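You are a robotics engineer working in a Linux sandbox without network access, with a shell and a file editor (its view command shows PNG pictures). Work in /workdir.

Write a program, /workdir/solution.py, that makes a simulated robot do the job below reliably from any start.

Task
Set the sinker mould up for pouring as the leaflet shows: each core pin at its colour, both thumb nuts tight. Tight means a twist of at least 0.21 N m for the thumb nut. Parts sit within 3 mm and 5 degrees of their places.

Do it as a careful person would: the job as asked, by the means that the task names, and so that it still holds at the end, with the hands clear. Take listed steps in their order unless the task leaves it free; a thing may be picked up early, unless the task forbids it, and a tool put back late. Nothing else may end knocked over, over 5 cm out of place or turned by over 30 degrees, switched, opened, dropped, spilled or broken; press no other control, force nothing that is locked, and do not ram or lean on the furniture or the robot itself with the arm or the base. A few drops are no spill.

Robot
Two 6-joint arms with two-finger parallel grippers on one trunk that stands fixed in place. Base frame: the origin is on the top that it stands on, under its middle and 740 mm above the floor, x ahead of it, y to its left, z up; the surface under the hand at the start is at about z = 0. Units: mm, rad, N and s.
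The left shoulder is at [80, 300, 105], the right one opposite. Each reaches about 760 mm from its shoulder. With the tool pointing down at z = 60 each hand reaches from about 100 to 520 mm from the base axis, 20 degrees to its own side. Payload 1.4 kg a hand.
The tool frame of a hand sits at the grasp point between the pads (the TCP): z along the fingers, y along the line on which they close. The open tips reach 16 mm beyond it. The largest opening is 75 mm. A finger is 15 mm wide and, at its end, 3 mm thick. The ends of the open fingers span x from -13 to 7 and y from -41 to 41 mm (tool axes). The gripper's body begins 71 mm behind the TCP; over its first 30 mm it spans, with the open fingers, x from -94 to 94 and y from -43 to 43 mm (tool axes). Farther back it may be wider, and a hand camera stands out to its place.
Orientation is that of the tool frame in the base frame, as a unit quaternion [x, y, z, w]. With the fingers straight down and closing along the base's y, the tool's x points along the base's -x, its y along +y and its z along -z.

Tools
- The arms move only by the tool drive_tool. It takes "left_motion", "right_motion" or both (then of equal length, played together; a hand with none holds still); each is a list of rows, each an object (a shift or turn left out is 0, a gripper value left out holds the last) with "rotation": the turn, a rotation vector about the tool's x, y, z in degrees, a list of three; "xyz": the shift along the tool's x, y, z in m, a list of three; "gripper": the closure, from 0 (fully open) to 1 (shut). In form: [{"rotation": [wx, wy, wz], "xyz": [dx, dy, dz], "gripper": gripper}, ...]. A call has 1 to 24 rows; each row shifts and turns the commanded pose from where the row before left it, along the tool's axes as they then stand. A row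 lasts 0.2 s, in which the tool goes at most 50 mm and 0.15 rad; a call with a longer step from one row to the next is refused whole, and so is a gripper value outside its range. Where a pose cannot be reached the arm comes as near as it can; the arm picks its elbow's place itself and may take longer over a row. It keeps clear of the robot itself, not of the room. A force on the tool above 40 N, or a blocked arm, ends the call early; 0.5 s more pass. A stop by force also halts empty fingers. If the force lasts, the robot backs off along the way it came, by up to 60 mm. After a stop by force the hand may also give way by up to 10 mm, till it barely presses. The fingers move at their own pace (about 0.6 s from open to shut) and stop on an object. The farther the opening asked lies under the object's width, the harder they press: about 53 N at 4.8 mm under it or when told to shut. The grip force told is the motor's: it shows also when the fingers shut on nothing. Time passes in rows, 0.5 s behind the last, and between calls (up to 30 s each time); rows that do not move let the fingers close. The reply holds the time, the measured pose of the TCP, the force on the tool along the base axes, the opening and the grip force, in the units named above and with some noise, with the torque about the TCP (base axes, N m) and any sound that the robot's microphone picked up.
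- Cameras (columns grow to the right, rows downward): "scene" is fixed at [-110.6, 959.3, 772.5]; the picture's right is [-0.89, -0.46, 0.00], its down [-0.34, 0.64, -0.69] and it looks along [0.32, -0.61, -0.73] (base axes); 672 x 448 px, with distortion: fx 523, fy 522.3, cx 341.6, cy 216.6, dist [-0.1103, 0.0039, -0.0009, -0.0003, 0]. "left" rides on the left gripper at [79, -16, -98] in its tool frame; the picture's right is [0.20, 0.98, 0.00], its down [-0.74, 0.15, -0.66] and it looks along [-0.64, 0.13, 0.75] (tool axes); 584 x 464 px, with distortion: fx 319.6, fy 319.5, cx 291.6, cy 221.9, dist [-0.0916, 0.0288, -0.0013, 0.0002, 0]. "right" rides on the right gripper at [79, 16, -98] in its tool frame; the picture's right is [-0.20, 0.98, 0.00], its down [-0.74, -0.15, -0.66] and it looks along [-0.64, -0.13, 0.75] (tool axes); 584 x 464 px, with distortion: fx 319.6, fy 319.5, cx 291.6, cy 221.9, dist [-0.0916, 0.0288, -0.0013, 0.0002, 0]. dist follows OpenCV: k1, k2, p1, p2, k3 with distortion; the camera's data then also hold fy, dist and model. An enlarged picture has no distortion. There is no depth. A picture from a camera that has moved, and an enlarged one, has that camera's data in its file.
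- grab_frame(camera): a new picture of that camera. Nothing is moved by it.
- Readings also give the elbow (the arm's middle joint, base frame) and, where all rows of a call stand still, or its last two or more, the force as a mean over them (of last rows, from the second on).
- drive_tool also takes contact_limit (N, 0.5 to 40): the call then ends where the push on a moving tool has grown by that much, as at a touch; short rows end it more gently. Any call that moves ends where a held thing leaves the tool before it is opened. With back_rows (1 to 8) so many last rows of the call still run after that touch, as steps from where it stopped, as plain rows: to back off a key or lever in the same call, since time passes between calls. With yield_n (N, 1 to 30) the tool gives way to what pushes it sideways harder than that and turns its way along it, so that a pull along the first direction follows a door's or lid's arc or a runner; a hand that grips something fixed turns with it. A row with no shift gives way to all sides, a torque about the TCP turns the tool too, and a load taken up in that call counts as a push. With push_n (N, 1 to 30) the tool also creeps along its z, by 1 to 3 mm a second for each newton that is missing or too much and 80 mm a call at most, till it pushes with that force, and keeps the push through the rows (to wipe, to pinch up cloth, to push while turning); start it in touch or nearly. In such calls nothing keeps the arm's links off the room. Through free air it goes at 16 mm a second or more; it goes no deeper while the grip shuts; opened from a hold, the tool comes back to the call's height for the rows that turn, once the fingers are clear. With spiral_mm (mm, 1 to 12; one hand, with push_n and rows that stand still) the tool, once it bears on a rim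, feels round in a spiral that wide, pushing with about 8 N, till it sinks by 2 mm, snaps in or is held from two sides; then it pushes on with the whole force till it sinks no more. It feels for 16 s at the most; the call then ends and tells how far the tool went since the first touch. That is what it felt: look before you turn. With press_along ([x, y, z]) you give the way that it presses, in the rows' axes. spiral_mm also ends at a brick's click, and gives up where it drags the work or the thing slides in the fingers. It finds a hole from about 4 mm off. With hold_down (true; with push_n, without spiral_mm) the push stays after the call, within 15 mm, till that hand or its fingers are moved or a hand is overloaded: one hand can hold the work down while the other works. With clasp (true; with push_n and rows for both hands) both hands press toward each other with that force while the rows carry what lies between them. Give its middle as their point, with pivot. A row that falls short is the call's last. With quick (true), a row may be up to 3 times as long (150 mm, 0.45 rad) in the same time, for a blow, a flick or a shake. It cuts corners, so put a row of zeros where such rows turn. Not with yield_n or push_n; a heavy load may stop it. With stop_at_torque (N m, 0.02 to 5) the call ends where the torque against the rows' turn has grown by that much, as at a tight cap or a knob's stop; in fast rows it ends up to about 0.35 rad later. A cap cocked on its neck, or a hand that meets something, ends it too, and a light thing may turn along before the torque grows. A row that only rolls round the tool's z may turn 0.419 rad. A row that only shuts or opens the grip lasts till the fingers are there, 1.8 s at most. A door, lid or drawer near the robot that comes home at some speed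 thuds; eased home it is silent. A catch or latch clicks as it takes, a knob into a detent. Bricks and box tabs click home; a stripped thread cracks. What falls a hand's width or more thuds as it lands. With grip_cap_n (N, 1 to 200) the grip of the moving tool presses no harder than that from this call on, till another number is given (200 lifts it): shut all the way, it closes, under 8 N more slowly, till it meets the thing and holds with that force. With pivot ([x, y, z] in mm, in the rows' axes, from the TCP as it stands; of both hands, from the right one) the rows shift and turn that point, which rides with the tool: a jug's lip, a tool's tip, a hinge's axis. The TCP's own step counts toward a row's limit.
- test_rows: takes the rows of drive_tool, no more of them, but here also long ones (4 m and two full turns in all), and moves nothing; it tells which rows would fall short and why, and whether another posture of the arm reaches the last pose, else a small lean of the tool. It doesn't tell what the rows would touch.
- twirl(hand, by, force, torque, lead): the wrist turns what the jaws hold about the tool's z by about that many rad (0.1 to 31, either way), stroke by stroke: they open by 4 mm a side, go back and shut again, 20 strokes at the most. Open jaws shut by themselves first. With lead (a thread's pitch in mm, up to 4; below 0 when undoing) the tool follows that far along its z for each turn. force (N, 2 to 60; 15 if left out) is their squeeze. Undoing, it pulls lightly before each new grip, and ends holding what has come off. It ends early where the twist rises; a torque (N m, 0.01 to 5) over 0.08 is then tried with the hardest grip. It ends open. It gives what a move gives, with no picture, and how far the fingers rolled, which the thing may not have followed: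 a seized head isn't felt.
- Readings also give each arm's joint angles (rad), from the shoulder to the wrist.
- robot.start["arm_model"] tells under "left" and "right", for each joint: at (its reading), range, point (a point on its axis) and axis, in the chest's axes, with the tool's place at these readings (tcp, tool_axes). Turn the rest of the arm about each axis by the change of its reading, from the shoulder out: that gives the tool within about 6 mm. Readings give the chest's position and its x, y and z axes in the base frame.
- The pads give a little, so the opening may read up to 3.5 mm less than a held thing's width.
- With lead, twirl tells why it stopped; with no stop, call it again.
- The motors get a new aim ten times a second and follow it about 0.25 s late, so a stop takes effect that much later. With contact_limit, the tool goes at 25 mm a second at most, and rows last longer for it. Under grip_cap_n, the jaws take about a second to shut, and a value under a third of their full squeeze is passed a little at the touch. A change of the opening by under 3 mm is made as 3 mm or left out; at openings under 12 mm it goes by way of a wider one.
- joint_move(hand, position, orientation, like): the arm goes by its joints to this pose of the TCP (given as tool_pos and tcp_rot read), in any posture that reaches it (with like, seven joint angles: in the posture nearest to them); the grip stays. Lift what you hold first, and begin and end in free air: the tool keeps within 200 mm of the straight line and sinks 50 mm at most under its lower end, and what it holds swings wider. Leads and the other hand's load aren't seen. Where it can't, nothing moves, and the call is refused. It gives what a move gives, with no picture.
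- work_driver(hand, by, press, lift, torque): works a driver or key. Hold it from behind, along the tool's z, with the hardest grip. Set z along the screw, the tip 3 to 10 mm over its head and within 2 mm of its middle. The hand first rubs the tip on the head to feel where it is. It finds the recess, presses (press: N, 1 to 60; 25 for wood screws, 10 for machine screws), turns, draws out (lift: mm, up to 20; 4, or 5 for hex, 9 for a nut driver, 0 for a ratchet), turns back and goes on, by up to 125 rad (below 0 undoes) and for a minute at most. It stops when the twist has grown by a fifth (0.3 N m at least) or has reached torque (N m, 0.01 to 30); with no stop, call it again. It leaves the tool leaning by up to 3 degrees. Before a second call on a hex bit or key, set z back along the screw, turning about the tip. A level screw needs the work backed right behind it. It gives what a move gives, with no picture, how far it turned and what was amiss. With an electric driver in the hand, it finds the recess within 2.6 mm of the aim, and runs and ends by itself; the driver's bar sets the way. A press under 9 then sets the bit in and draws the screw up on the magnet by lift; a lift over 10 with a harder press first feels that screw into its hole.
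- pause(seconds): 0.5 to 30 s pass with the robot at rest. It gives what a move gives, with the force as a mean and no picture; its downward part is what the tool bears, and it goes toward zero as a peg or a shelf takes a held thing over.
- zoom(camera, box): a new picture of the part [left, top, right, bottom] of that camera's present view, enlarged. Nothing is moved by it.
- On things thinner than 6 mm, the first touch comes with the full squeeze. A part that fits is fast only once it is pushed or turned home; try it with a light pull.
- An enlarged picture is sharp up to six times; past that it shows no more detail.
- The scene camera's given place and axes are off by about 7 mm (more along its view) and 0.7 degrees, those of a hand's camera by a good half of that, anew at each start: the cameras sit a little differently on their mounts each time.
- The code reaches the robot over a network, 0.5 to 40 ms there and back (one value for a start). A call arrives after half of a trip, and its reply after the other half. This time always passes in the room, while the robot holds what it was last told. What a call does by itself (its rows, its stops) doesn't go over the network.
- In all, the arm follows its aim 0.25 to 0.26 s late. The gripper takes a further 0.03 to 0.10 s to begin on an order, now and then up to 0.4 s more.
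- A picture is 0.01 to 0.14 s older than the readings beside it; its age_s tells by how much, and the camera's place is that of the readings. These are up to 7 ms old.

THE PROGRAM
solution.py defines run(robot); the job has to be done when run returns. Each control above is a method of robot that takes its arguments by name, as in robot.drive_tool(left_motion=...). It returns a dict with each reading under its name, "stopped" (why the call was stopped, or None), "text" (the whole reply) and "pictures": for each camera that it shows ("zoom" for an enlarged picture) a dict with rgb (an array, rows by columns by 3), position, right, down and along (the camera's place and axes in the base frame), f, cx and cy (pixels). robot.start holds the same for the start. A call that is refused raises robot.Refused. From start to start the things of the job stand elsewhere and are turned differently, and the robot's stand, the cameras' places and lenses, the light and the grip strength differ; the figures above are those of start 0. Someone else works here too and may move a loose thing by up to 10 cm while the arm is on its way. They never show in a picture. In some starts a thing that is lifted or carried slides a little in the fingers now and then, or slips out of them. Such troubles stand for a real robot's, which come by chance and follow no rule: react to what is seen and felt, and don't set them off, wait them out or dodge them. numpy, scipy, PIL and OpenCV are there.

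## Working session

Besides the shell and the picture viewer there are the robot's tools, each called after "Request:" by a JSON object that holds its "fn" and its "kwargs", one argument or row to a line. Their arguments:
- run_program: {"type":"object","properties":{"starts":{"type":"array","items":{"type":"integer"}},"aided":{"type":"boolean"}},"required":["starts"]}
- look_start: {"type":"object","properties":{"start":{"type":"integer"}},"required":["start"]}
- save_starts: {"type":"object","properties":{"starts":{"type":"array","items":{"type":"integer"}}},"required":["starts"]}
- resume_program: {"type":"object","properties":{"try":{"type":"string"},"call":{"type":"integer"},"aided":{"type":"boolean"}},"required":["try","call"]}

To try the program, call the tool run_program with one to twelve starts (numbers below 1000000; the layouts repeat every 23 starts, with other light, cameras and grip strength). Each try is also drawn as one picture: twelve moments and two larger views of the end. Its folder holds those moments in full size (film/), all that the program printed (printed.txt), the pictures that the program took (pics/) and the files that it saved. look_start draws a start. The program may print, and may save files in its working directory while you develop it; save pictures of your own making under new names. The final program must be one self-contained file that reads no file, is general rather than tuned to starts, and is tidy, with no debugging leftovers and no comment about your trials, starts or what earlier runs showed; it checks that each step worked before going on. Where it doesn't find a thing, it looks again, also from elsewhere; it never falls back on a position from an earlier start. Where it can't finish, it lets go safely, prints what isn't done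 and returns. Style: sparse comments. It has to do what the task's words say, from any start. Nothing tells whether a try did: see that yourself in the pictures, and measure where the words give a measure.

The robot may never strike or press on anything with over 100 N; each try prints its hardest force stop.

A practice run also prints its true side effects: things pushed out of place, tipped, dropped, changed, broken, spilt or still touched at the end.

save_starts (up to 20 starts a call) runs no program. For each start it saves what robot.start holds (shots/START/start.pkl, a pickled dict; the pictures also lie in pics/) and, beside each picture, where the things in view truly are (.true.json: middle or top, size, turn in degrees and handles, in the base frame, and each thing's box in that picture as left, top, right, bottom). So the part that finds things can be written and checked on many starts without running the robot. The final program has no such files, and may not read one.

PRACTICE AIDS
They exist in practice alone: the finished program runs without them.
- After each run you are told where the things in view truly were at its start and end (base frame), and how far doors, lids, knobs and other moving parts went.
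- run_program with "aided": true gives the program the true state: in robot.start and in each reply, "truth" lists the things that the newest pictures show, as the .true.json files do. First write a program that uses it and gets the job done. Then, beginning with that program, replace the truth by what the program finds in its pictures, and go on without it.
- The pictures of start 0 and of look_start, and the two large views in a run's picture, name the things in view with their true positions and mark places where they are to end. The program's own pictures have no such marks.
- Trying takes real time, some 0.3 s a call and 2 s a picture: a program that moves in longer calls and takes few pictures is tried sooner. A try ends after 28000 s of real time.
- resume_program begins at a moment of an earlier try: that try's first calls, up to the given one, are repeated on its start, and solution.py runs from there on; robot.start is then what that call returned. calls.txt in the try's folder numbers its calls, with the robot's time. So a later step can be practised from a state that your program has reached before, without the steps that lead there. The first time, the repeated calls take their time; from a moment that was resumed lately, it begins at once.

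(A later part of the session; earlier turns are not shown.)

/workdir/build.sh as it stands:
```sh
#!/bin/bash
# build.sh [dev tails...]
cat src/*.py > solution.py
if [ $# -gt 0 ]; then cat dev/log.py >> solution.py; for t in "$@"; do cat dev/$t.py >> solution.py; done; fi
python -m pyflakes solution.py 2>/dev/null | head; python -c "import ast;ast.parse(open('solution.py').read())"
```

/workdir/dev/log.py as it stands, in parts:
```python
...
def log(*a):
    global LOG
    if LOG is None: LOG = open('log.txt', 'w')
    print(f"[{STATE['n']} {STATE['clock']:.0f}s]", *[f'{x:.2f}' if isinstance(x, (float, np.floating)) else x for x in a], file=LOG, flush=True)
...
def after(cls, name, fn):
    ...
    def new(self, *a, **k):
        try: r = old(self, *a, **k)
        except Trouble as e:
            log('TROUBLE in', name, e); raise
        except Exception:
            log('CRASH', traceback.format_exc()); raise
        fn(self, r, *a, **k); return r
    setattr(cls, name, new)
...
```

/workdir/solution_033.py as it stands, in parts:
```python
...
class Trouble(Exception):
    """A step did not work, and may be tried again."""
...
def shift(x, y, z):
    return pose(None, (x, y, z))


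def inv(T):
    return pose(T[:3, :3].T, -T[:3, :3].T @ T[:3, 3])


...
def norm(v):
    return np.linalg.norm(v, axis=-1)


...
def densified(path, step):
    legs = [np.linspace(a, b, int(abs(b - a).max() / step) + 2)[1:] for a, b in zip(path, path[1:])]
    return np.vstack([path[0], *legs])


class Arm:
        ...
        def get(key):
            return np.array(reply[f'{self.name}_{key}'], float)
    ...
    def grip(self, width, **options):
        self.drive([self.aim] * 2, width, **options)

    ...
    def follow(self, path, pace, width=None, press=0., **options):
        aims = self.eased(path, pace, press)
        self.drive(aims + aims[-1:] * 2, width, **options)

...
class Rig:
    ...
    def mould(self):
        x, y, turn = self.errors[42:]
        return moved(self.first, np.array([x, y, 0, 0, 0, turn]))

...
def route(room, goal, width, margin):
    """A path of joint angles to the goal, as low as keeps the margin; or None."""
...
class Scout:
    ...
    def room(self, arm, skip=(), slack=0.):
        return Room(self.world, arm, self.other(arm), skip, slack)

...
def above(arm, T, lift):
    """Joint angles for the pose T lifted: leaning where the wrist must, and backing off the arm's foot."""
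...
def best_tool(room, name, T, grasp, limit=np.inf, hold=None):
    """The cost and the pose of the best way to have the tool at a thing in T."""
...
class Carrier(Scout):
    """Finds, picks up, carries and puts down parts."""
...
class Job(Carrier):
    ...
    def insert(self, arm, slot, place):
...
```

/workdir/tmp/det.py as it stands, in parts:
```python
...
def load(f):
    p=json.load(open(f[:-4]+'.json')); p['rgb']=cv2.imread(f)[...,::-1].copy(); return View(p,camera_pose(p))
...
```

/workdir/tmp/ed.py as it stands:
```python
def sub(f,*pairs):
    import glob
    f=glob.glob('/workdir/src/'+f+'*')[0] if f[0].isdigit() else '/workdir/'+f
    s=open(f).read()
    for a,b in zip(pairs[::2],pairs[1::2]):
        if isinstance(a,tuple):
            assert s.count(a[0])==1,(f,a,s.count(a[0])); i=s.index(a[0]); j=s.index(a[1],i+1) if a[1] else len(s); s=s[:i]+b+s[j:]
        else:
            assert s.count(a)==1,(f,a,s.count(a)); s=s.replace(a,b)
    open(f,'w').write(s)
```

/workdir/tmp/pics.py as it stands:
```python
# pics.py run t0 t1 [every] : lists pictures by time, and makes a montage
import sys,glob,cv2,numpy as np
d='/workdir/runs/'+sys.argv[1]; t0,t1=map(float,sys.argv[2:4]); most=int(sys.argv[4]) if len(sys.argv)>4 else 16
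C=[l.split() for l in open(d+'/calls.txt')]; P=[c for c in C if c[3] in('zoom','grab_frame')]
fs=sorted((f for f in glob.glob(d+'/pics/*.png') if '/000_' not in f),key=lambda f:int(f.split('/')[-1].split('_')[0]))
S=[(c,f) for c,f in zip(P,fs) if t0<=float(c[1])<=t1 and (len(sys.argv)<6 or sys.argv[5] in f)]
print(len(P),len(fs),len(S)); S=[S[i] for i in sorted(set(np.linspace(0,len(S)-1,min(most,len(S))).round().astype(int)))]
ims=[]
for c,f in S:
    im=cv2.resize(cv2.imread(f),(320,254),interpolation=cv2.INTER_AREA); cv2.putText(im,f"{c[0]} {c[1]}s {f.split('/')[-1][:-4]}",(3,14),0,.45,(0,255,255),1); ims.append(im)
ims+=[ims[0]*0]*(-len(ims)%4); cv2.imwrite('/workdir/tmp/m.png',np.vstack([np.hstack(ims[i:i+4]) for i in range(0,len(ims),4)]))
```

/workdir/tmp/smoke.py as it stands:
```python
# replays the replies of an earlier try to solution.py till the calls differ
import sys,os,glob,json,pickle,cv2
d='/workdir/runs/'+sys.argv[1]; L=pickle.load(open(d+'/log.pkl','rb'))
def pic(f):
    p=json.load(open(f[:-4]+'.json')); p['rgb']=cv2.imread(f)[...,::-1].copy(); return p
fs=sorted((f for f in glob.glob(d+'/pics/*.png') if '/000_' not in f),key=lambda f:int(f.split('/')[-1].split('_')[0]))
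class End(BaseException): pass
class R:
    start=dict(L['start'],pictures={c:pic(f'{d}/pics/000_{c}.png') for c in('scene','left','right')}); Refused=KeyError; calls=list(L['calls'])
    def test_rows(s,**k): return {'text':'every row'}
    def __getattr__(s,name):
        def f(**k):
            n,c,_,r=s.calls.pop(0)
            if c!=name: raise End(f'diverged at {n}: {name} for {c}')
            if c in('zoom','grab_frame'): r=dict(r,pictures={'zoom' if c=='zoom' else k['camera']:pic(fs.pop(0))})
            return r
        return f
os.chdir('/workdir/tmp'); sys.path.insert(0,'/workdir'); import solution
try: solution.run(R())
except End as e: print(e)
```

View /workdir/tmp/m.png

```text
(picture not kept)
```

```bash
cd /workdir
cat > dev/droptop.py <<'EOF'
_hover = Carrier.hover
def hover(s, arm, goal, lift):
    if arm.load.name == 'top' and lift > 30 and not STATE.get('dropped'):
        STATE['dropped'] = True
        rng = np.random.default_rng(int(abs(sum(s.robot.start['left_tool_pos'])) * 10))
        _, tool = best_tool(s.room(arm, slack=1), 'top', shift(0, 0, 2) @ goal, replace(arm.grasp, play=8), hold=arm.hold)
        dense = densified([arm.q, *route(s.room(arm, slack=1), above(arm, tool, lift + 15), arm.width, 18)], .01)
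        left = rng.uniform(5, 70)
        k = next(i for i, q in enumerate(dense) if norm((arm.tool(q) - tool)[:2, 3]) < left or i == len(dense) - 1)
        arm.follow(dense[:k + 1], .5); arm.grip(75); arm.grip(0); arm.drift = np.inf
        log('DROP', left, (inv(s.mould.T) @ arm.tool() @ arm.hold)[:3, 3])
        raise Trouble('dropped')
    return _hover(s, arm, goal, lift)
Carrier.hover = hover
after(Job, 'survey', lambda s, r: [s.steps.pop(k) for k in ('spacers', 'thumb nuts')])
EOF
python - <<'EOF'
import sys; sys.path.insert(0,'tmp')
from ed import sub
sub('dev/log.py',"        except Trouble as e:\n            log('TROUBLE in', name, e); raise\n","        except Trouble as e:\n            log('TROUBLE in', name, e); raise\n        except Exception:\n            log('CRASH', traceback.format_exc()); raise\n")
EOF
./build.sh droptop && timeout 500 python tmp/smoke.py 032_start116 2>&1 | tail -3; tail -5 tmp/log.txt | cut -c1-200
```

```text
diverged at 405: drive_tool for zoom
[402 451s] examine left top[392.6 138.    8. ] z[ 0. -0.  1.] s0.86 -> top[389.7 137.5   9.3] z[0. 0. 1.] s0.80
[404 456s]   glide z 42.76 miss [ 0.32 -0.36 -0.28] ()  F [0.2, -0.1, 0.3]
[405 456s] examine left top[389.7 137.5   9.3] z[0. 0. 1.] s0.86 -> top[390.4 137.8   9.4] z[0. 0. 1.] s0.79
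[407 460s]   glide z 25.94 miss [-1.2  -0.07  0.13] (0.1,)  F [-0.1, 0.1, -0.2]
[410 463s] load 0.71 w 53.90 [-0.48  0.38 16.82] [-0.001, -0.0, -1.0]
```

Request:
{"fn": "run_program", "kwargs": {
  "starts": [113,114,116,119,120,122,148,150,153,156]
}}

```text
start 113: the program ran to its end; ended at 865 s after 784 calls; force stops 0; side effects: none; picture: runs/034_start113/film.png
truly, at the start (base frame, mm): steel dowel middle [401.0, 26.0, 14.0], turned -3.0 degrees; steel dowel middle [130.0, 274.0, 14.0], turned -137.0 degrees; red core pin middle [264.0, 335.0, 14.0], turned -108.0 degrees; yellow core pin middle [277.0, 442.0, 9.0], turned 141.0 degrees; mould top middle [373.0, 164.0, 8.0], turned 87.0 degrees; steel spacer middle [160.0, 108.0, 5.0], turned -7.0 degrees; steel spacer middle [431.0, 217.0, 5.0], turned -80.0 degrees; thumb nut middle [294.0, 17.0, 8.0], turned -82.0 degrees; thumb nut middle [399.0, -19.0, 8.0], turned -127.0 degrees; orange crown middle [377.0, -295.0, 15.0], turned -90.0 degrees; white collar middle [367.0, -225.0, 5.0], turned -90.0 degrees; red sight bead middle [417.0, -380.0, 10.0], turned -90.0 degrees; pin board middle [322.0, 363.0, 10.0], turned -108.0 degrees; large brass ring middle [352.0, -375.0, 5.0], turned -90.0 degrees; lime antenna middle [382.0, -140.0, 38.0], turned -90.0 degrees; pike float leaflet middle [581.0, -265.0, 133.0], turned -90.0 degrees
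truly, at the end (base frame, mm): steel dowel middle [295.0, 106.0, 27.0], turned -14.0 degrees; steel dowel middle [295.0, 214.0, 27.0], turned 165.0 degrees; red core pin middle [268.0, 193.0, 26.0], turned -90.0 degrees; yellow core pin middle [268.0, 160.0, 26.0], turned -91.0 degrees; blue core pin middle [267.0, 127.0, 26.0], turned -90.0 degrees; mould top middle [282.0, 160.0, 34.0], turned -90.0 degrees; steel spacer middle [159.0, 108.0, 5.0], turned -8.0 degrees; steel spacer middle [431.0, 217.0, 5.0], turned -80.0 degrees; thumb nut middle [294.0, 17.0, 8.0], turned -82.0 degrees; float stem middle [222.0, -140.0, 86.0], turned -90.0 degrees; orange crown middle [377.0, -295.0, 15.0], turned -90.0 degrees; balsa belly middle [302.0, -140.0, 34.0], turned -90.0 degrees; pin board middle [322.0, 363.0, 10.0], turned -108.0 degrees; large brass ring middle [352.0, -375.0, 5.0], turned -90.0 degrees; white collar middle [367.0, -225.0, 5.0], turned -90.0 degrees; lime antenna middle [382.0, -140.0, 38.0], turned -90.0 degrees
The mould is set up.

start 114: the program ran to its end; ended at 639 s after 647 calls; force stops 0; side effects: none; picture: runs/034_start114/film.png
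truly, at the start (base frame, mm): steel dowel middle [295.0, 115.0, 14.0], turned 34.0 degrees; steel dowel middle [130.0, 103.0, 14.0], turned -89.0 degrees; red core pin middle [245.0, 221.0, 6.0], turned -97.0 degrees; yellow core pin middle [144.0, 377.0, 6.0], turned 30.0 degrees; blue core pin middle [259.0, 316.0, 15.0], turned -93.0 degrees; mould top middle [354.0, 127.0, 8.0], turned -92.0 degrees; steel spacer middle [323.0, -102.0, 5.0], turned -29.0 degrees; steel spacer middle [269.0, -73.0, 5.0], turned 25.0 degrees; thumb nut middle [308.0, -23.0, 8.0], turned 106.0 degrees; thumb nut middle [185.0, -36.0, 8.0], turned 38.0 degrees; pike float leaflet middle [531.0, -315.0, 133.0], turned -90.0 degrees; orange crown middle [327.0, -345.0, 15.0], turned -90.0 degrees; pin board middle [306.0, 313.0, 10.0], turned -93.0 degrees; white collar middle [317.0, -275.0, 5.0], turned -90.0 degrees; lime antenna middle [332.0, -190.0, 38.0], turned -90.0 degrees; red sight bead middle [367.0, -430.0, 10.0], turned -90.0 degrees
truly, at the end (base frame, mm): steel dowel middle [245.0, 56.0, 27.0], turned 124.0 degrees; steel dowel middle [245.0, 164.0, 27.0], turned -74.0 degrees; red core pin middle [217.0, 143.0, 26.0], turned -91.0 degrees; yellow core pin middle [218.0, 110.0, 26.0], turned -90.0 degrees; blue core pin middle [217.0, 77.0, 26.0], turned -90.0 degrees; mould top middle [298.0, 112.0, 8.0], turned -89.0 degrees; steel spacer middle [323.0, -102.0, 5.0], turned -29.0 degrees; steel spacer middle [269.0, -73.0, 5.0], turned 25.0 degrees; thumb nut middle [308.0, -23.0, 8.0], turned 106.0 degrees; thumb nut middle [185.0, -36.0, 8.0], turned 38.0 degrees; float stem middle [172.0, -190.0, 86.0], turned -90.0 degrees; pin board middle [306.0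, 313.0, 10.0], turned -93.0 degrees; orange crown middle [327.0, -345.0, 15.0], turned -90.0 degrees; white collar middle [317.0, -275.0, 5.0], turned -90.0 degrees; peg board middle [254.0, -190.0, 17.0], turned -90.0 degrees; large brass ring middle [302.0, -425.0, 5.0], turned -90.0 degrees
Not done: top half (there is no way to take the top).

start 116: the program ran to its end; ended at 869 s after 706 calls; force stops 0; side effects: none; picture: runs/034_start116/film.png
truly, at the start (base frame, mm): steel dowel middle [117.0, 480.0, 14.0], turned -62.0 degrees; steel dowel middle [173.0, 259.0, 14.0], turned -174.0 degrees; red core pin middle [274.0, 405.0, 14.0], turned -92.0 degrees; yellow core pin middle [225.0, 563.0, 6.0], turned 135.0 degrees; blue core pin middle [276.0, 449.0, 15.0], turned -92.0 degrees; mould top middle [391.0, 138.0, 8.0], turned -108.0 degrees; steel spacer middle [384.0, 307.0, 5.0], turned -158.0 degrees; thumb nut middle [280.0, 106.0, 8.0], turned -93.0 degrees; thumb nut middle [184.0, 38.0, 8.0], turned -66.0 degrees; red sight bead middle [417.0, -280.0, 10.0], turned -90.0 degrees; large brass ring middle [352.0, -275.0, 5.0], turned -90.0 degrees; orange crown middle [377.0, -195.0, 15.0], turned -90.0 degrees; sinker mould leaflet middle [566.0, 265.0, 133.0], turned -90.0 degrees; black band middle [277.0, -285.0, 5.0], turned -90.0 degrees; pin board middle [323.0, 447.0, 10.0], turned -92.0 degrees; white collar middle [367.0, -125.0, 5.0], turned -90.0 degrees
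truly, at the end (base frame, mm): steel dowel middle [295.0, 314.0, 27.0], turned 164.0 degrees; steel dowel middle [295.0, 206.0, 27.0], turned -159.0 degrees; red core pin middle [267.0, 293.0, 26.0], turned -90.0 degrees; yellow core pin middle [266.0, 260.0, 26.0], turned -90.0 degrees; blue core pin middle [267.0, 227.0, 26.0], turned -90.0 degrees; mould top middle [281.0, 260.0, 35.0], turned 90.0 degrees; steel spacer middle [399.0, 311.0, 5.0], turned -156.0 degrees; steel spacer middle [156.0, 218.0, 5.0], turned 37.0 degrees; thumb nut middle [280.0, 106.0, 8.0], turned -93.0 degrees; black band middle [277.0, -285.0, 5.0], turned -90.0 degrees; large brass ring middle [352.0, -275.0, 5.0], turned -90.0 degrees; orange crown middle [377.0, -195.0, 15.0], turned -90.0 degrees; red sight bead middle [417.0, -280.0, 10.0], turned -90.0 degrees; pin board middle [323.0, 447.0, 10.0], turned -92.0 degrees; float stem middle [222.0, -40.0, 86.0], turned -90.0 degrees; balsa belly middle [302.0, -40.0, 34.0], turned -90.0 degrees
The mould is set up.

start 119: the program ran to its end; ended at 773 s after 623 calls; force stops 0; side effects: none; picture: runs/034_start119/film.png
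truly, at the start (base frame, mm): steel dowel middle [201.0, 448.0, 14.0], turned 30.0 degrees; steel dowel middle [448.0, 646.0, 14.0], turned 53.0 degrees; red core pin middle [173.0, 576.0, 9.0], turned -118.0 degrees; yellow core pin middle [225.0, 669.0, 6.0], turned 19.0 degrees; blue core pin middle [355.0, 634.0, 6.0], turned -81.0 degrees; mould top middle [398.0, 315.0, 8.0], turned 85.0 degrees; steel spacer middle [123.0, 477.0, 5.0], turned 74.0 degrees; steel spacer middle [170.0, 311.0, 5.0], turned 98.0 degrees; thumb nut middle [274.0, 207.0, 8.0], turned -105.0 degrees; thumb nut middle [333.0, 144.0, 8.0], turned -41.0 degrees; red sight bead middle [417.0, -180.0, 10.0], turned -90.0 degrees; large brass ring middle [352.0, -175.0, 5.0], turned -90.0 degrees; black band middle [277.0, -185.0, 5.0], turned -90.0 degrees; sinker mould leaflet middle [581.0, 400.0, 133.0], turned -89.0 degrees; orange crown middle [377.0, -95.0, 15.0], turned -90.0 degrees; small steel ring middle [207.0, -170.0, 5.0], turned -90.0 degrees
truly, at the end (base frame, mm): steel dowel middle [295.0, 306.0, 27.0], turned 15.0 degrees; steel dowel middle [295.0, 414.0, 27.0], turned -156.0 degrees; red core pin middle [197.0, 485.0, 9.0], turned -113.0 degrees; yellow core pin middle [266.0, 360.0, 26.0], turned -57.0 degrees; blue core pin middle [267.0, 327.0, 26.0], turned -45.0 degrees; mould top middle [282.0, 360.0, 34.0], turned -90.0 degrees; steel spacer middle [123.0, 477.0, 5.0], turned 74.0 degrees; steel spacer middle [170.0, 311.0, 5.0], turned 98.0 degrees; thumb nut middle [274.0, 207.0, 8.0], turned -105.0 degrees; thumb nut middle [333.0, 144.0, 8.0], turned -41.0 degrees; black band middle [277.0, -185.0, 5.0], turned -90.0 degrees; small steel ring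 middle [207.0, -170.0, 5.0], turned -90.0 degrees; large brass ring middle [352.0, -175.0, 5.0], turned -90.0 degrees; pin board middle [289.0, 543.0, 10.0], turned -90.0 degrees; red sight bead middle [417.0, -180.0, 10.0], turned -90.0 degrees; orange crown middle [377.0, -95.0, 15.0], turned -90.0 degrees
The mould is set up.

start 120: the program ran to its end; ended at 755 s after 784 calls; force stops 0; side effects: none; picture: runs/034_start120/film.png
truly, at the start (base frame, mm): steel dowel middle [163.0, 499.0, 14.0], turned -103.0 degrees; steel dowel middle [385.0, 678.0, 14.0], turned -175.0 degrees; red core pin middle [174.0, 430.0, 8.0], turned -121.0 degrees; yellow core pin middle [258.0, 600.0, 14.0], turned -2.0 degrees; blue core pin middle [113.0, 559.0, 6.0], turned -106.0 degrees; mould top middle [396.0, 366.0, 8.0], turned 79.0 degrees; steel spacer middle [400.0, 168.0, 5.0], turned 43.0 degrees; steel spacer middle [313.0, 130.0, 5.0], turned 51.0 degrees; thumb nut middle [255.0, 194.0, 8.0], turned -115.0 degrees; thumb nut middle [406.0, 219.0, 8.0], turned -114.0 degrees; red sight bead middle [417.0, -180.0, 10.0], turned -90.0 degrees; large brass ring middle [352.0, -175.0, 5.0], turned -90.0 degrees; sinker mould leaflet middle [564.0, 395.0, 133.0], turned -90.0 degrees; black band middle [277.0, -185.0, 5.0], turned -90.0 degrees; orange crown middle [377.0, -95.0, 15.0], turned -90.0 degrees; lime antenna middle [382.0, 60.0, 38.0], turned -90.0 degrees
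truly, at the end (base frame, mm): steel dowel middle [295.0, 306.0, 27.0], turned -119.0 degrees; steel dowel middle [295.0, 414.0, 27.0], turned -145.0 degrees; red core pin middle [266.0, 393.0, 26.0], turned 91.0 degrees; yellow core pin middle [266.0, 360.0, 26.0], turned 90.0 degrees; blue core pin middle [267.0, 327.0, 26.0], turned -90.0 degrees; mould top middle [282.0, 360.0, 34.0], turned -90.0 degrees; thumb nut middle [254.0, 193.0, 8.0], turned -114.0 degrees; thumb nut middle [406.0, 219.0, 8.0], turned -114.0 degrees; black band middle [277.0, -185.0, 5.0], turned -90.0 degrees; small steel ring middle [207.0, -170.0, 5.0], turned -90.0 degrees; large brass ring middle [352.0, -175.0, 5.0], turned -90.0 degrees; red sight bead middle [417.0, -180.0, 10.0], turned -90.0 degrees; pin board middle [324.0, 558.0, 10.0], turned -91.0 degrees; orange crown middle [377.0, -95.0, 15.0], turned -90.0 degrees; float stem middle [222.0, 60.0, 86.0], turned -90.0 degrees; balsa belly middle [302.0, 60.0, 34.0], turned -90.0 degrees
The mould is set up.

start 122: the program ran to its end; ended at 744 s after 551 calls; force stops 0; side effects: none; picture: runs/034_start122/film.png
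truly, at the start (base frame, mm): steel dowel middle [234.0, 538.0, 22.0], turned -68.0 degrees; red core pin middle [206.0, 387.0, 15.0], turned 172.0 degrees; yellow core pin middle [107.0, 643.0, 6.0], turned -12.0 degrees; blue core pin middle [167.0, 578.0, 15.0], turned -103.0 degrees; mould top middle [399.0, 358.0, 8.0], turned -92.0 degrees; steel spacer middle [288.0, 187.0, 5.0], turned -169.0 degrees; steel spacer middle [411.0, 209.0, 5.0], turned 175.0 degrees; thumb nut middle [358.0, 211.0, 8.0], turned -81.0 degrees; thumb nut middle [130.0, 209.0, 8.0], turned -5.0 degrees; red sight bead middle [417.0, -180.0, 10.0], turned -90.0 degrees; large brass ring middle [352.0, -175.0, 5.0], turned -90.0 degrees; sinker mould leaflet middle [561.0, 385.0, 133.0], turned -93.0 degrees; black band middle [277.0, -185.0, 5.0], turned -90.0 degrees; orange crown middle [377.0, -95.0, 15.0], turned -90.0 degrees; lime antenna middle [382.0, 60.0, 38.0], turned -90.0 degrees; small steel ring middle [207.0, -170.0, 5.0], turned -90.0 degrees
truly, at the end (base frame, mm): steel dowel middle [295.0, 306.0, 27.0], turned -83.0 degrees; steel dowel middle [295.0, 414.0, 27.0], turned 70.0 degrees; red core pin middle [108.0, 418.0, 7.0], turned 30.0 degrees; yellow core pin middle [225.0, 357.0, 21.0], turned 180.0 degrees; blue core pin middle [122.0, 325.0, 7.0], turned 123.0 degrees; mould top middle [335.0, 371.0, 20.0], turned -90.0 degrees; steel spacer middle [288.0, 187.0, 5.0], turned -169.0 degrees; steel spacer middle [411.0, 209.0, 5.0], turned 175.0 degrees; thumb nut middle [358.0, 211.0, 8.0], turned -81.0 degrees; pin board middle [212.0, 568.0, 10.0], turned -103.0 degrees; black band middle [277.0, -185.0, 5.0], turned -90.0 degrees; small steel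 ring middle [207.0, -170.0, 5.0], turned -90.0 degrees; large brass ring middle [352.0, -175.0, 5.0], turned -90.0 degrees; red sight bead middle [417.0, -180.0, 10.0], turned -90.0 degrees; orange crown middle [377.0, -95.0, 15.0], turned -90.0 degrees; white collar middle [367.0, -25.0, 5.0], turned -90.0 degrees
Not done: top half (there is no way to take the top).

start 148: the program ran to its end; ended at 969 s after 895 calls; force stops 0; side effects: none; picture: runs/034_start148/film.png
truly, at the start (base frame, mm): steel dowel middle [487.0, 189.0, 14.0], turned -22.0 degrees; steel dowel middle [225.0, 296.0, 14.0], turned 11.0 degrees; red core pin middle [179.0, 135.0, 8.0], turned -22.0 degrees; yellow core pin middle [336.0, 321.0, 6.0], turned 0.0 degrees; blue core pin middle [210.0, 241.0, 14.0], turned 107.0 degrees; mould top middle [436.0, -42.0, 8.0], turned -77.0 degrees; steel spacer middle [240.0, 61.0, 5.0], turned -144.0 degrees; steel spacer middle [330.0, -125.0, 5.0], turned -82.0 degrees; thumb nut middle [270.0, -139.0, 8.0], turned 100.0 degrees; thumb nut middle [419.0, -172.0, 8.0], turned 18.0 degrees; lime antenna middle [432.0, -290.0, 38.0], turned -90.0 degrees; balsa belly middle [352.0, -290.0, 34.0], turned -90.0 degrees; peg board middle [354.0, -290.0, 17.0], turned -90.0 degrees; float stem middle [272.0, -290.0, 86.0], turned -90.0 degrees; white collar middle [417.0, -375.0, 5.0], turned -90.0 degrees; pin board middle [307.0, 190.0, 10.0], turned -96.0 degrees
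truly, at the end (base frame, mm): steel dowel middle [345.0, -44.0, 27.0], turned 144.0 degrees; steel dowel middle [345.0, 64.0, 27.0], turned -50.0 degrees; red core pin middle [317.0, 43.0, 26.0], turned -90.0 degrees; yellow core pin middle [317.0, 10.0, 26.0], turned -89.0 degrees; blue core pin middle [317.0, -23.0, 26.0], turned -90.0 degrees; mould top middle [332.0, 10.0, 35.0], turned 90.0 degrees; steel spacer middle [240.0, 61.0, 5.0], turned -144.0 degrees; steel spacer middle [330.0, -125.0, 5.0], turned -82.0 degrees; thumb nut middle [419.0, -172.0, 8.0], turned 18.0 degrees; float stem middle [272.0, -290.0, 86.0], turned -90.0 degrees; balsa belly middle [352.0, -290.0, 34.0], turned -90.0 degrees; peg board middle [354.0, -290.0, 17.0], turned -90.0 degrees; pin board middle [307.0, 190.0, 10.0], turned -96.0 degrees; lime antenna middle [432.0, -290.0, 38.0], turned -90.0 degrees; white collar middle [417.0, -375.0, 5.0], turned -90.0 degrees; orange crown middle [427.0, -445.0, 15.0], turned -90.0 degrees
The mould is set up.

start 150: the program ran to its end; ended at 495 s after 414 calls; force stops 0; side effects: none; picture: runs/034_start150/film.png
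truly, at the start (base frame, mm): steel dowel middle [395.0, 472.0, 14.0], turned 171.0 degrees; steel dowel middle [211.0, 319.0, 22.0], turned -65.0 degrees; red core pin middle [160.0, 503.0, 10.0], turned -41.0 degrees; yellow core pin middle [140.0, 712.0, 6.0], turned 35.0 degrees; blue core pin middle [1.0, 520.0, 6.0], turned 11.0 degrees; mould top middle [331.0, 404.0, 8.0], turned -93.0 degrees; steel spacer middle [403.0, 541.0, 5.0], turned -83.0 degrees; steel spacer middle [246.0, 216.0, 5.0], turned 46.0 degrees; thumb nut middle [254.0, 283.0, 8.0], turned -22.0 degrees; thumb nut middle [343.0, 212.0, 8.0], turned -48.0 degrees; sinker mould leaflet middle [530.0, 426.0, 133.0], turned -91.0 degrees; red sight bead middle [367.0, -130.0, 10.0], turned -90.0 degrees; lime antenna middle [332.0, 110.0, 38.0], turned -90.0 degrees; large brass ring middle [302.0, -125.0, 5.0], turned -90.0 degrees; balsa belly middle [252.0, 110.0, 34.0], turned -90.0 degrees; peg board middle [254.0, 110.0, 17.0], turned -90.0 degrees
truly, at the end (base frame, mm): steel dowel middle [245.0, 356.0, 27.0], turned 127.0 degrees; steel dowel middle [245.0, 464.0, 27.0], turned -5.0 degrees; red core pin middle [217.0, 443.0, 26.0], turned -89.0 degrees; yellow core pin middle [217.0, 410.0, 26.0], turned -90.0 degrees; blue core pin middle [217.0, 377.0, 26.0], turned -90.0 degrees; mould top middle [231.0, 410.0, 35.0], turned 90.0 degrees; steel spacer middle [403.0, 541.0, 5.0], turned -83.0 degrees; steel spacer middle [246.0, 216.0, 5.0], turned 46.0 degrees; thumb nut middle [254.0, 283.0, 8.0], turned -22.0 degrees; thumb nut middle [343.0, 212.0, 8.0], turned -48.0 degrees; pin board middle [257.0, 597.0, 10.0], turned -90.0 degrees; black band middle [227.0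, -135.0, 5.0], turned -90.0 degrees; large brass ring middle [302.0, -125.0, 5.0], turned -90.0 degrees; red sight bead middle [367.0, -130.0, 10.0], turned -90.0 degrees; orange crown middle [327.0, -45.0, 15.0], turned -90.0 degrees; sinker mould leaflet middle [530.0, 426.0, 133.0], turned -91.0 degrees
The mould is set up.

start 153: the program ran to its end; ended at 1290 s after 1649 calls; force stops 0; side effects: none; picture: runs/034_start153/film.png
truly, at the start (base frame, mm): steel dowel middle [458.0, 259.0, 14.0], turned -7.0 degrees; steel dowel middle [409.0, 469.0, 22.0], turned 34.0 degrees; red core pin middle [260.0, 403.0, 14.0], turned -90.0 degrees; yellow core pin middle [151.0, 550.0, 6.0], turned 112.0 degrees; blue core pin middle [108.0, 473.0, 6.0], turned 70.0 degrees; mould top middle [389.0, 270.0, 8.0], turned -82.0 degrees; steel spacer middle [167.0, 119.0, 5.0], turned -102.0 degrees; steel spacer middle [356.0, 72.0, 5.0], turned -7.0 degrees; thumb nut middle [218.0, 82.0, 8.0], turned -127.0 degrees; thumb nut middle [306.0, 107.0, 8.0], turned 121.0 degrees; red sight bead middle [417.0, -280.0, 10.0], turned -90.0 degrees; large brass ring middle [352.0, -275.0, 5.0], turned -90.0 degrees; orange crown middle [377.0, -195.0, 15.0], turned -90.0 degrees; black band middle [277.0, -285.0, 5.0], turned -90.0 degrees; sinker mould leaflet middle [581.0, 260.0, 133.0], turned -90.0 degrees; pin board middle [307.0, 447.0, 10.0], turned -90.0 degrees
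truly, at the end (base frame, mm): steel dowel middle [295.0, 314.0, 27.0], turned -142.0 degrees; steel dowel middle [295.0, 206.0, 27.0], turned 54.0 degrees; red core pin middle [267.0, 293.0, 26.0], turned 89.0 degrees; yellow core pin middle [267.0, 260.0, 26.0], turned -91.0 degrees; blue core pin middle [267.0, 227.0, 26.0], turned 90.0 degrees; mould top middle [281.0, 260.0, 35.0], turned 90.0 degrees; steel spacer middle [167.0, 119.0, 5.0], turned -102.0 degrees; steel spacer middle [305.0, 66.0, 5.0], turned -39.0 degrees; thumb nut middle [218.0, 82.0, 8.0], turned -127.0 degrees; thumb nut middle [306.0, 107.0, 8.0], turned 121.0 degrees; black band middle [277.0, -285.0, 5.0], turned -90.0 degrees; large brass ring middle [352.0, -275.0, 5.0], turned -90.0 degrees; pin board middle [307.0, 447.0, 10.0], turned -90.0 degrees; orange crown middle [377.0, -195.0, 15.0], turned -90.0 degrees; red sight bead middle [417.0, -280.0, 10.0], turned -90.0 degrees; white collar middle [367.0, -125.0, 5.0], turned -90.0 degrees
Not done: top half (the top does not sit right).

start 156: the program ran to its end; ended at 1166 s after 1226 calls; force stops 0; side effects: none; picture: runs/034_start156/film.png
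truly, at the start (base frame, mm): steel dowel middle [368.0, 221.0, 14.0], turned 116.0 degrees; steel dowel middle [153.0, 262.0, 14.0], turned 136.0 degrees; yellow core pin middle [227.0, 672.0, 6.0], turned -131.0 degrees; blue core pin middle [228.0, 597.0, 14.0], turned -67.0 degrees; mould top middle [381.0, 387.0, 8.0], turned 94.0 degrees; steel spacer middle [442.0, 371.0, 5.0], turned -63.0 degrees; steel spacer middle [304.0, 220.0, 5.0], turned -173.0 degrees; thumb nut middle [227.0, 231.0, 8.0], turned -121.0 degrees; thumb nut middle [144.0, 185.0, 8.0], turned 53.0 degrees; red sight bead middle [417.0, -180.0, 10.0], turned -90.0 degrees; large brass ring middle [352.0, -175.0, 5.0], turned -90.0 degrees; sinker mould leaflet middle [575.0, 394.0, 133.0], turned -88.0 degrees; orange crown middle [377.0, -95.0, 15.0], turned -90.0 degrees; lime antenna middle [382.0, 60.0, 38.0], turned -90.0 degrees; balsa belly middle [302.0, 60.0, 34.0], turned -90.0 degrees; peg board middle [304.0, 60.0, 17.0], turned -90.0 degrees
truly, at the end (base frame, mm): steel dowel middle [295.0, 306.0, 27.0], turned 146.0 degrees; steel dowel middle [295.0, 414.0, 27.0], turned 76.0 degrees; red core pin middle [266.0, 393.0, 27.0], turned -93.0 degrees; yellow core pin middle [222.0, 375.0, 20.0], turned -74.0 degrees; blue core pin middle [427.0, 256.0, 7.0], turned -60.0 degrees; mould top middle [335.0, 358.0, 28.0], turned 21.0 degrees; steel spacer middle [442.0, 371.0, 5.0], turned -63.0 degrees; steel spacer middle [304.0, 220.0, 5.0], turned -173.0 degrees; thumb nut middle [227.0, 231.0, 8.0], turned -121.0 degrees; thumb nut middle [144.0, 185.0, 8.0], turned 53.0 degrees; pin board middle [307.0, 547.0, 10.0], turned -90.0 degrees; red sight bead middle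 [417.0, -180.0, 10.0], turned -90.0 degrees; orange crown middle [377.0, -95.0, 15.0], turned -90.0 degrees; white collar middle [367.0, -25.0, 5.0], turned -90.0 degrees; float stem middle [222.0, 60.0, 86.0], turned -90.0 degrees; balsa belly middle [302.0, 60.0, 34.0], turned -90.0 degrees
Not done: core pins, top half (something holds the hand up).
```

```bash
cd /workdir && ls runs | grep 034 && wc -l src/*
```

```text
034_start113
034_start114
034_start116
034_start119
034_start120
034_start122
034_start148
034_start150
034_start153
034_start156
   145 src/00_geom.py
   351 src/10_shapes.py
   347 src/20_vision.py
   290 src/30_arms.py
   182 src/40_world.py
   385 src/50_eyes.py
   188 src/60_plan.py
   255 src/70_work.py
   376 src/80_job.py
  2519 total
```

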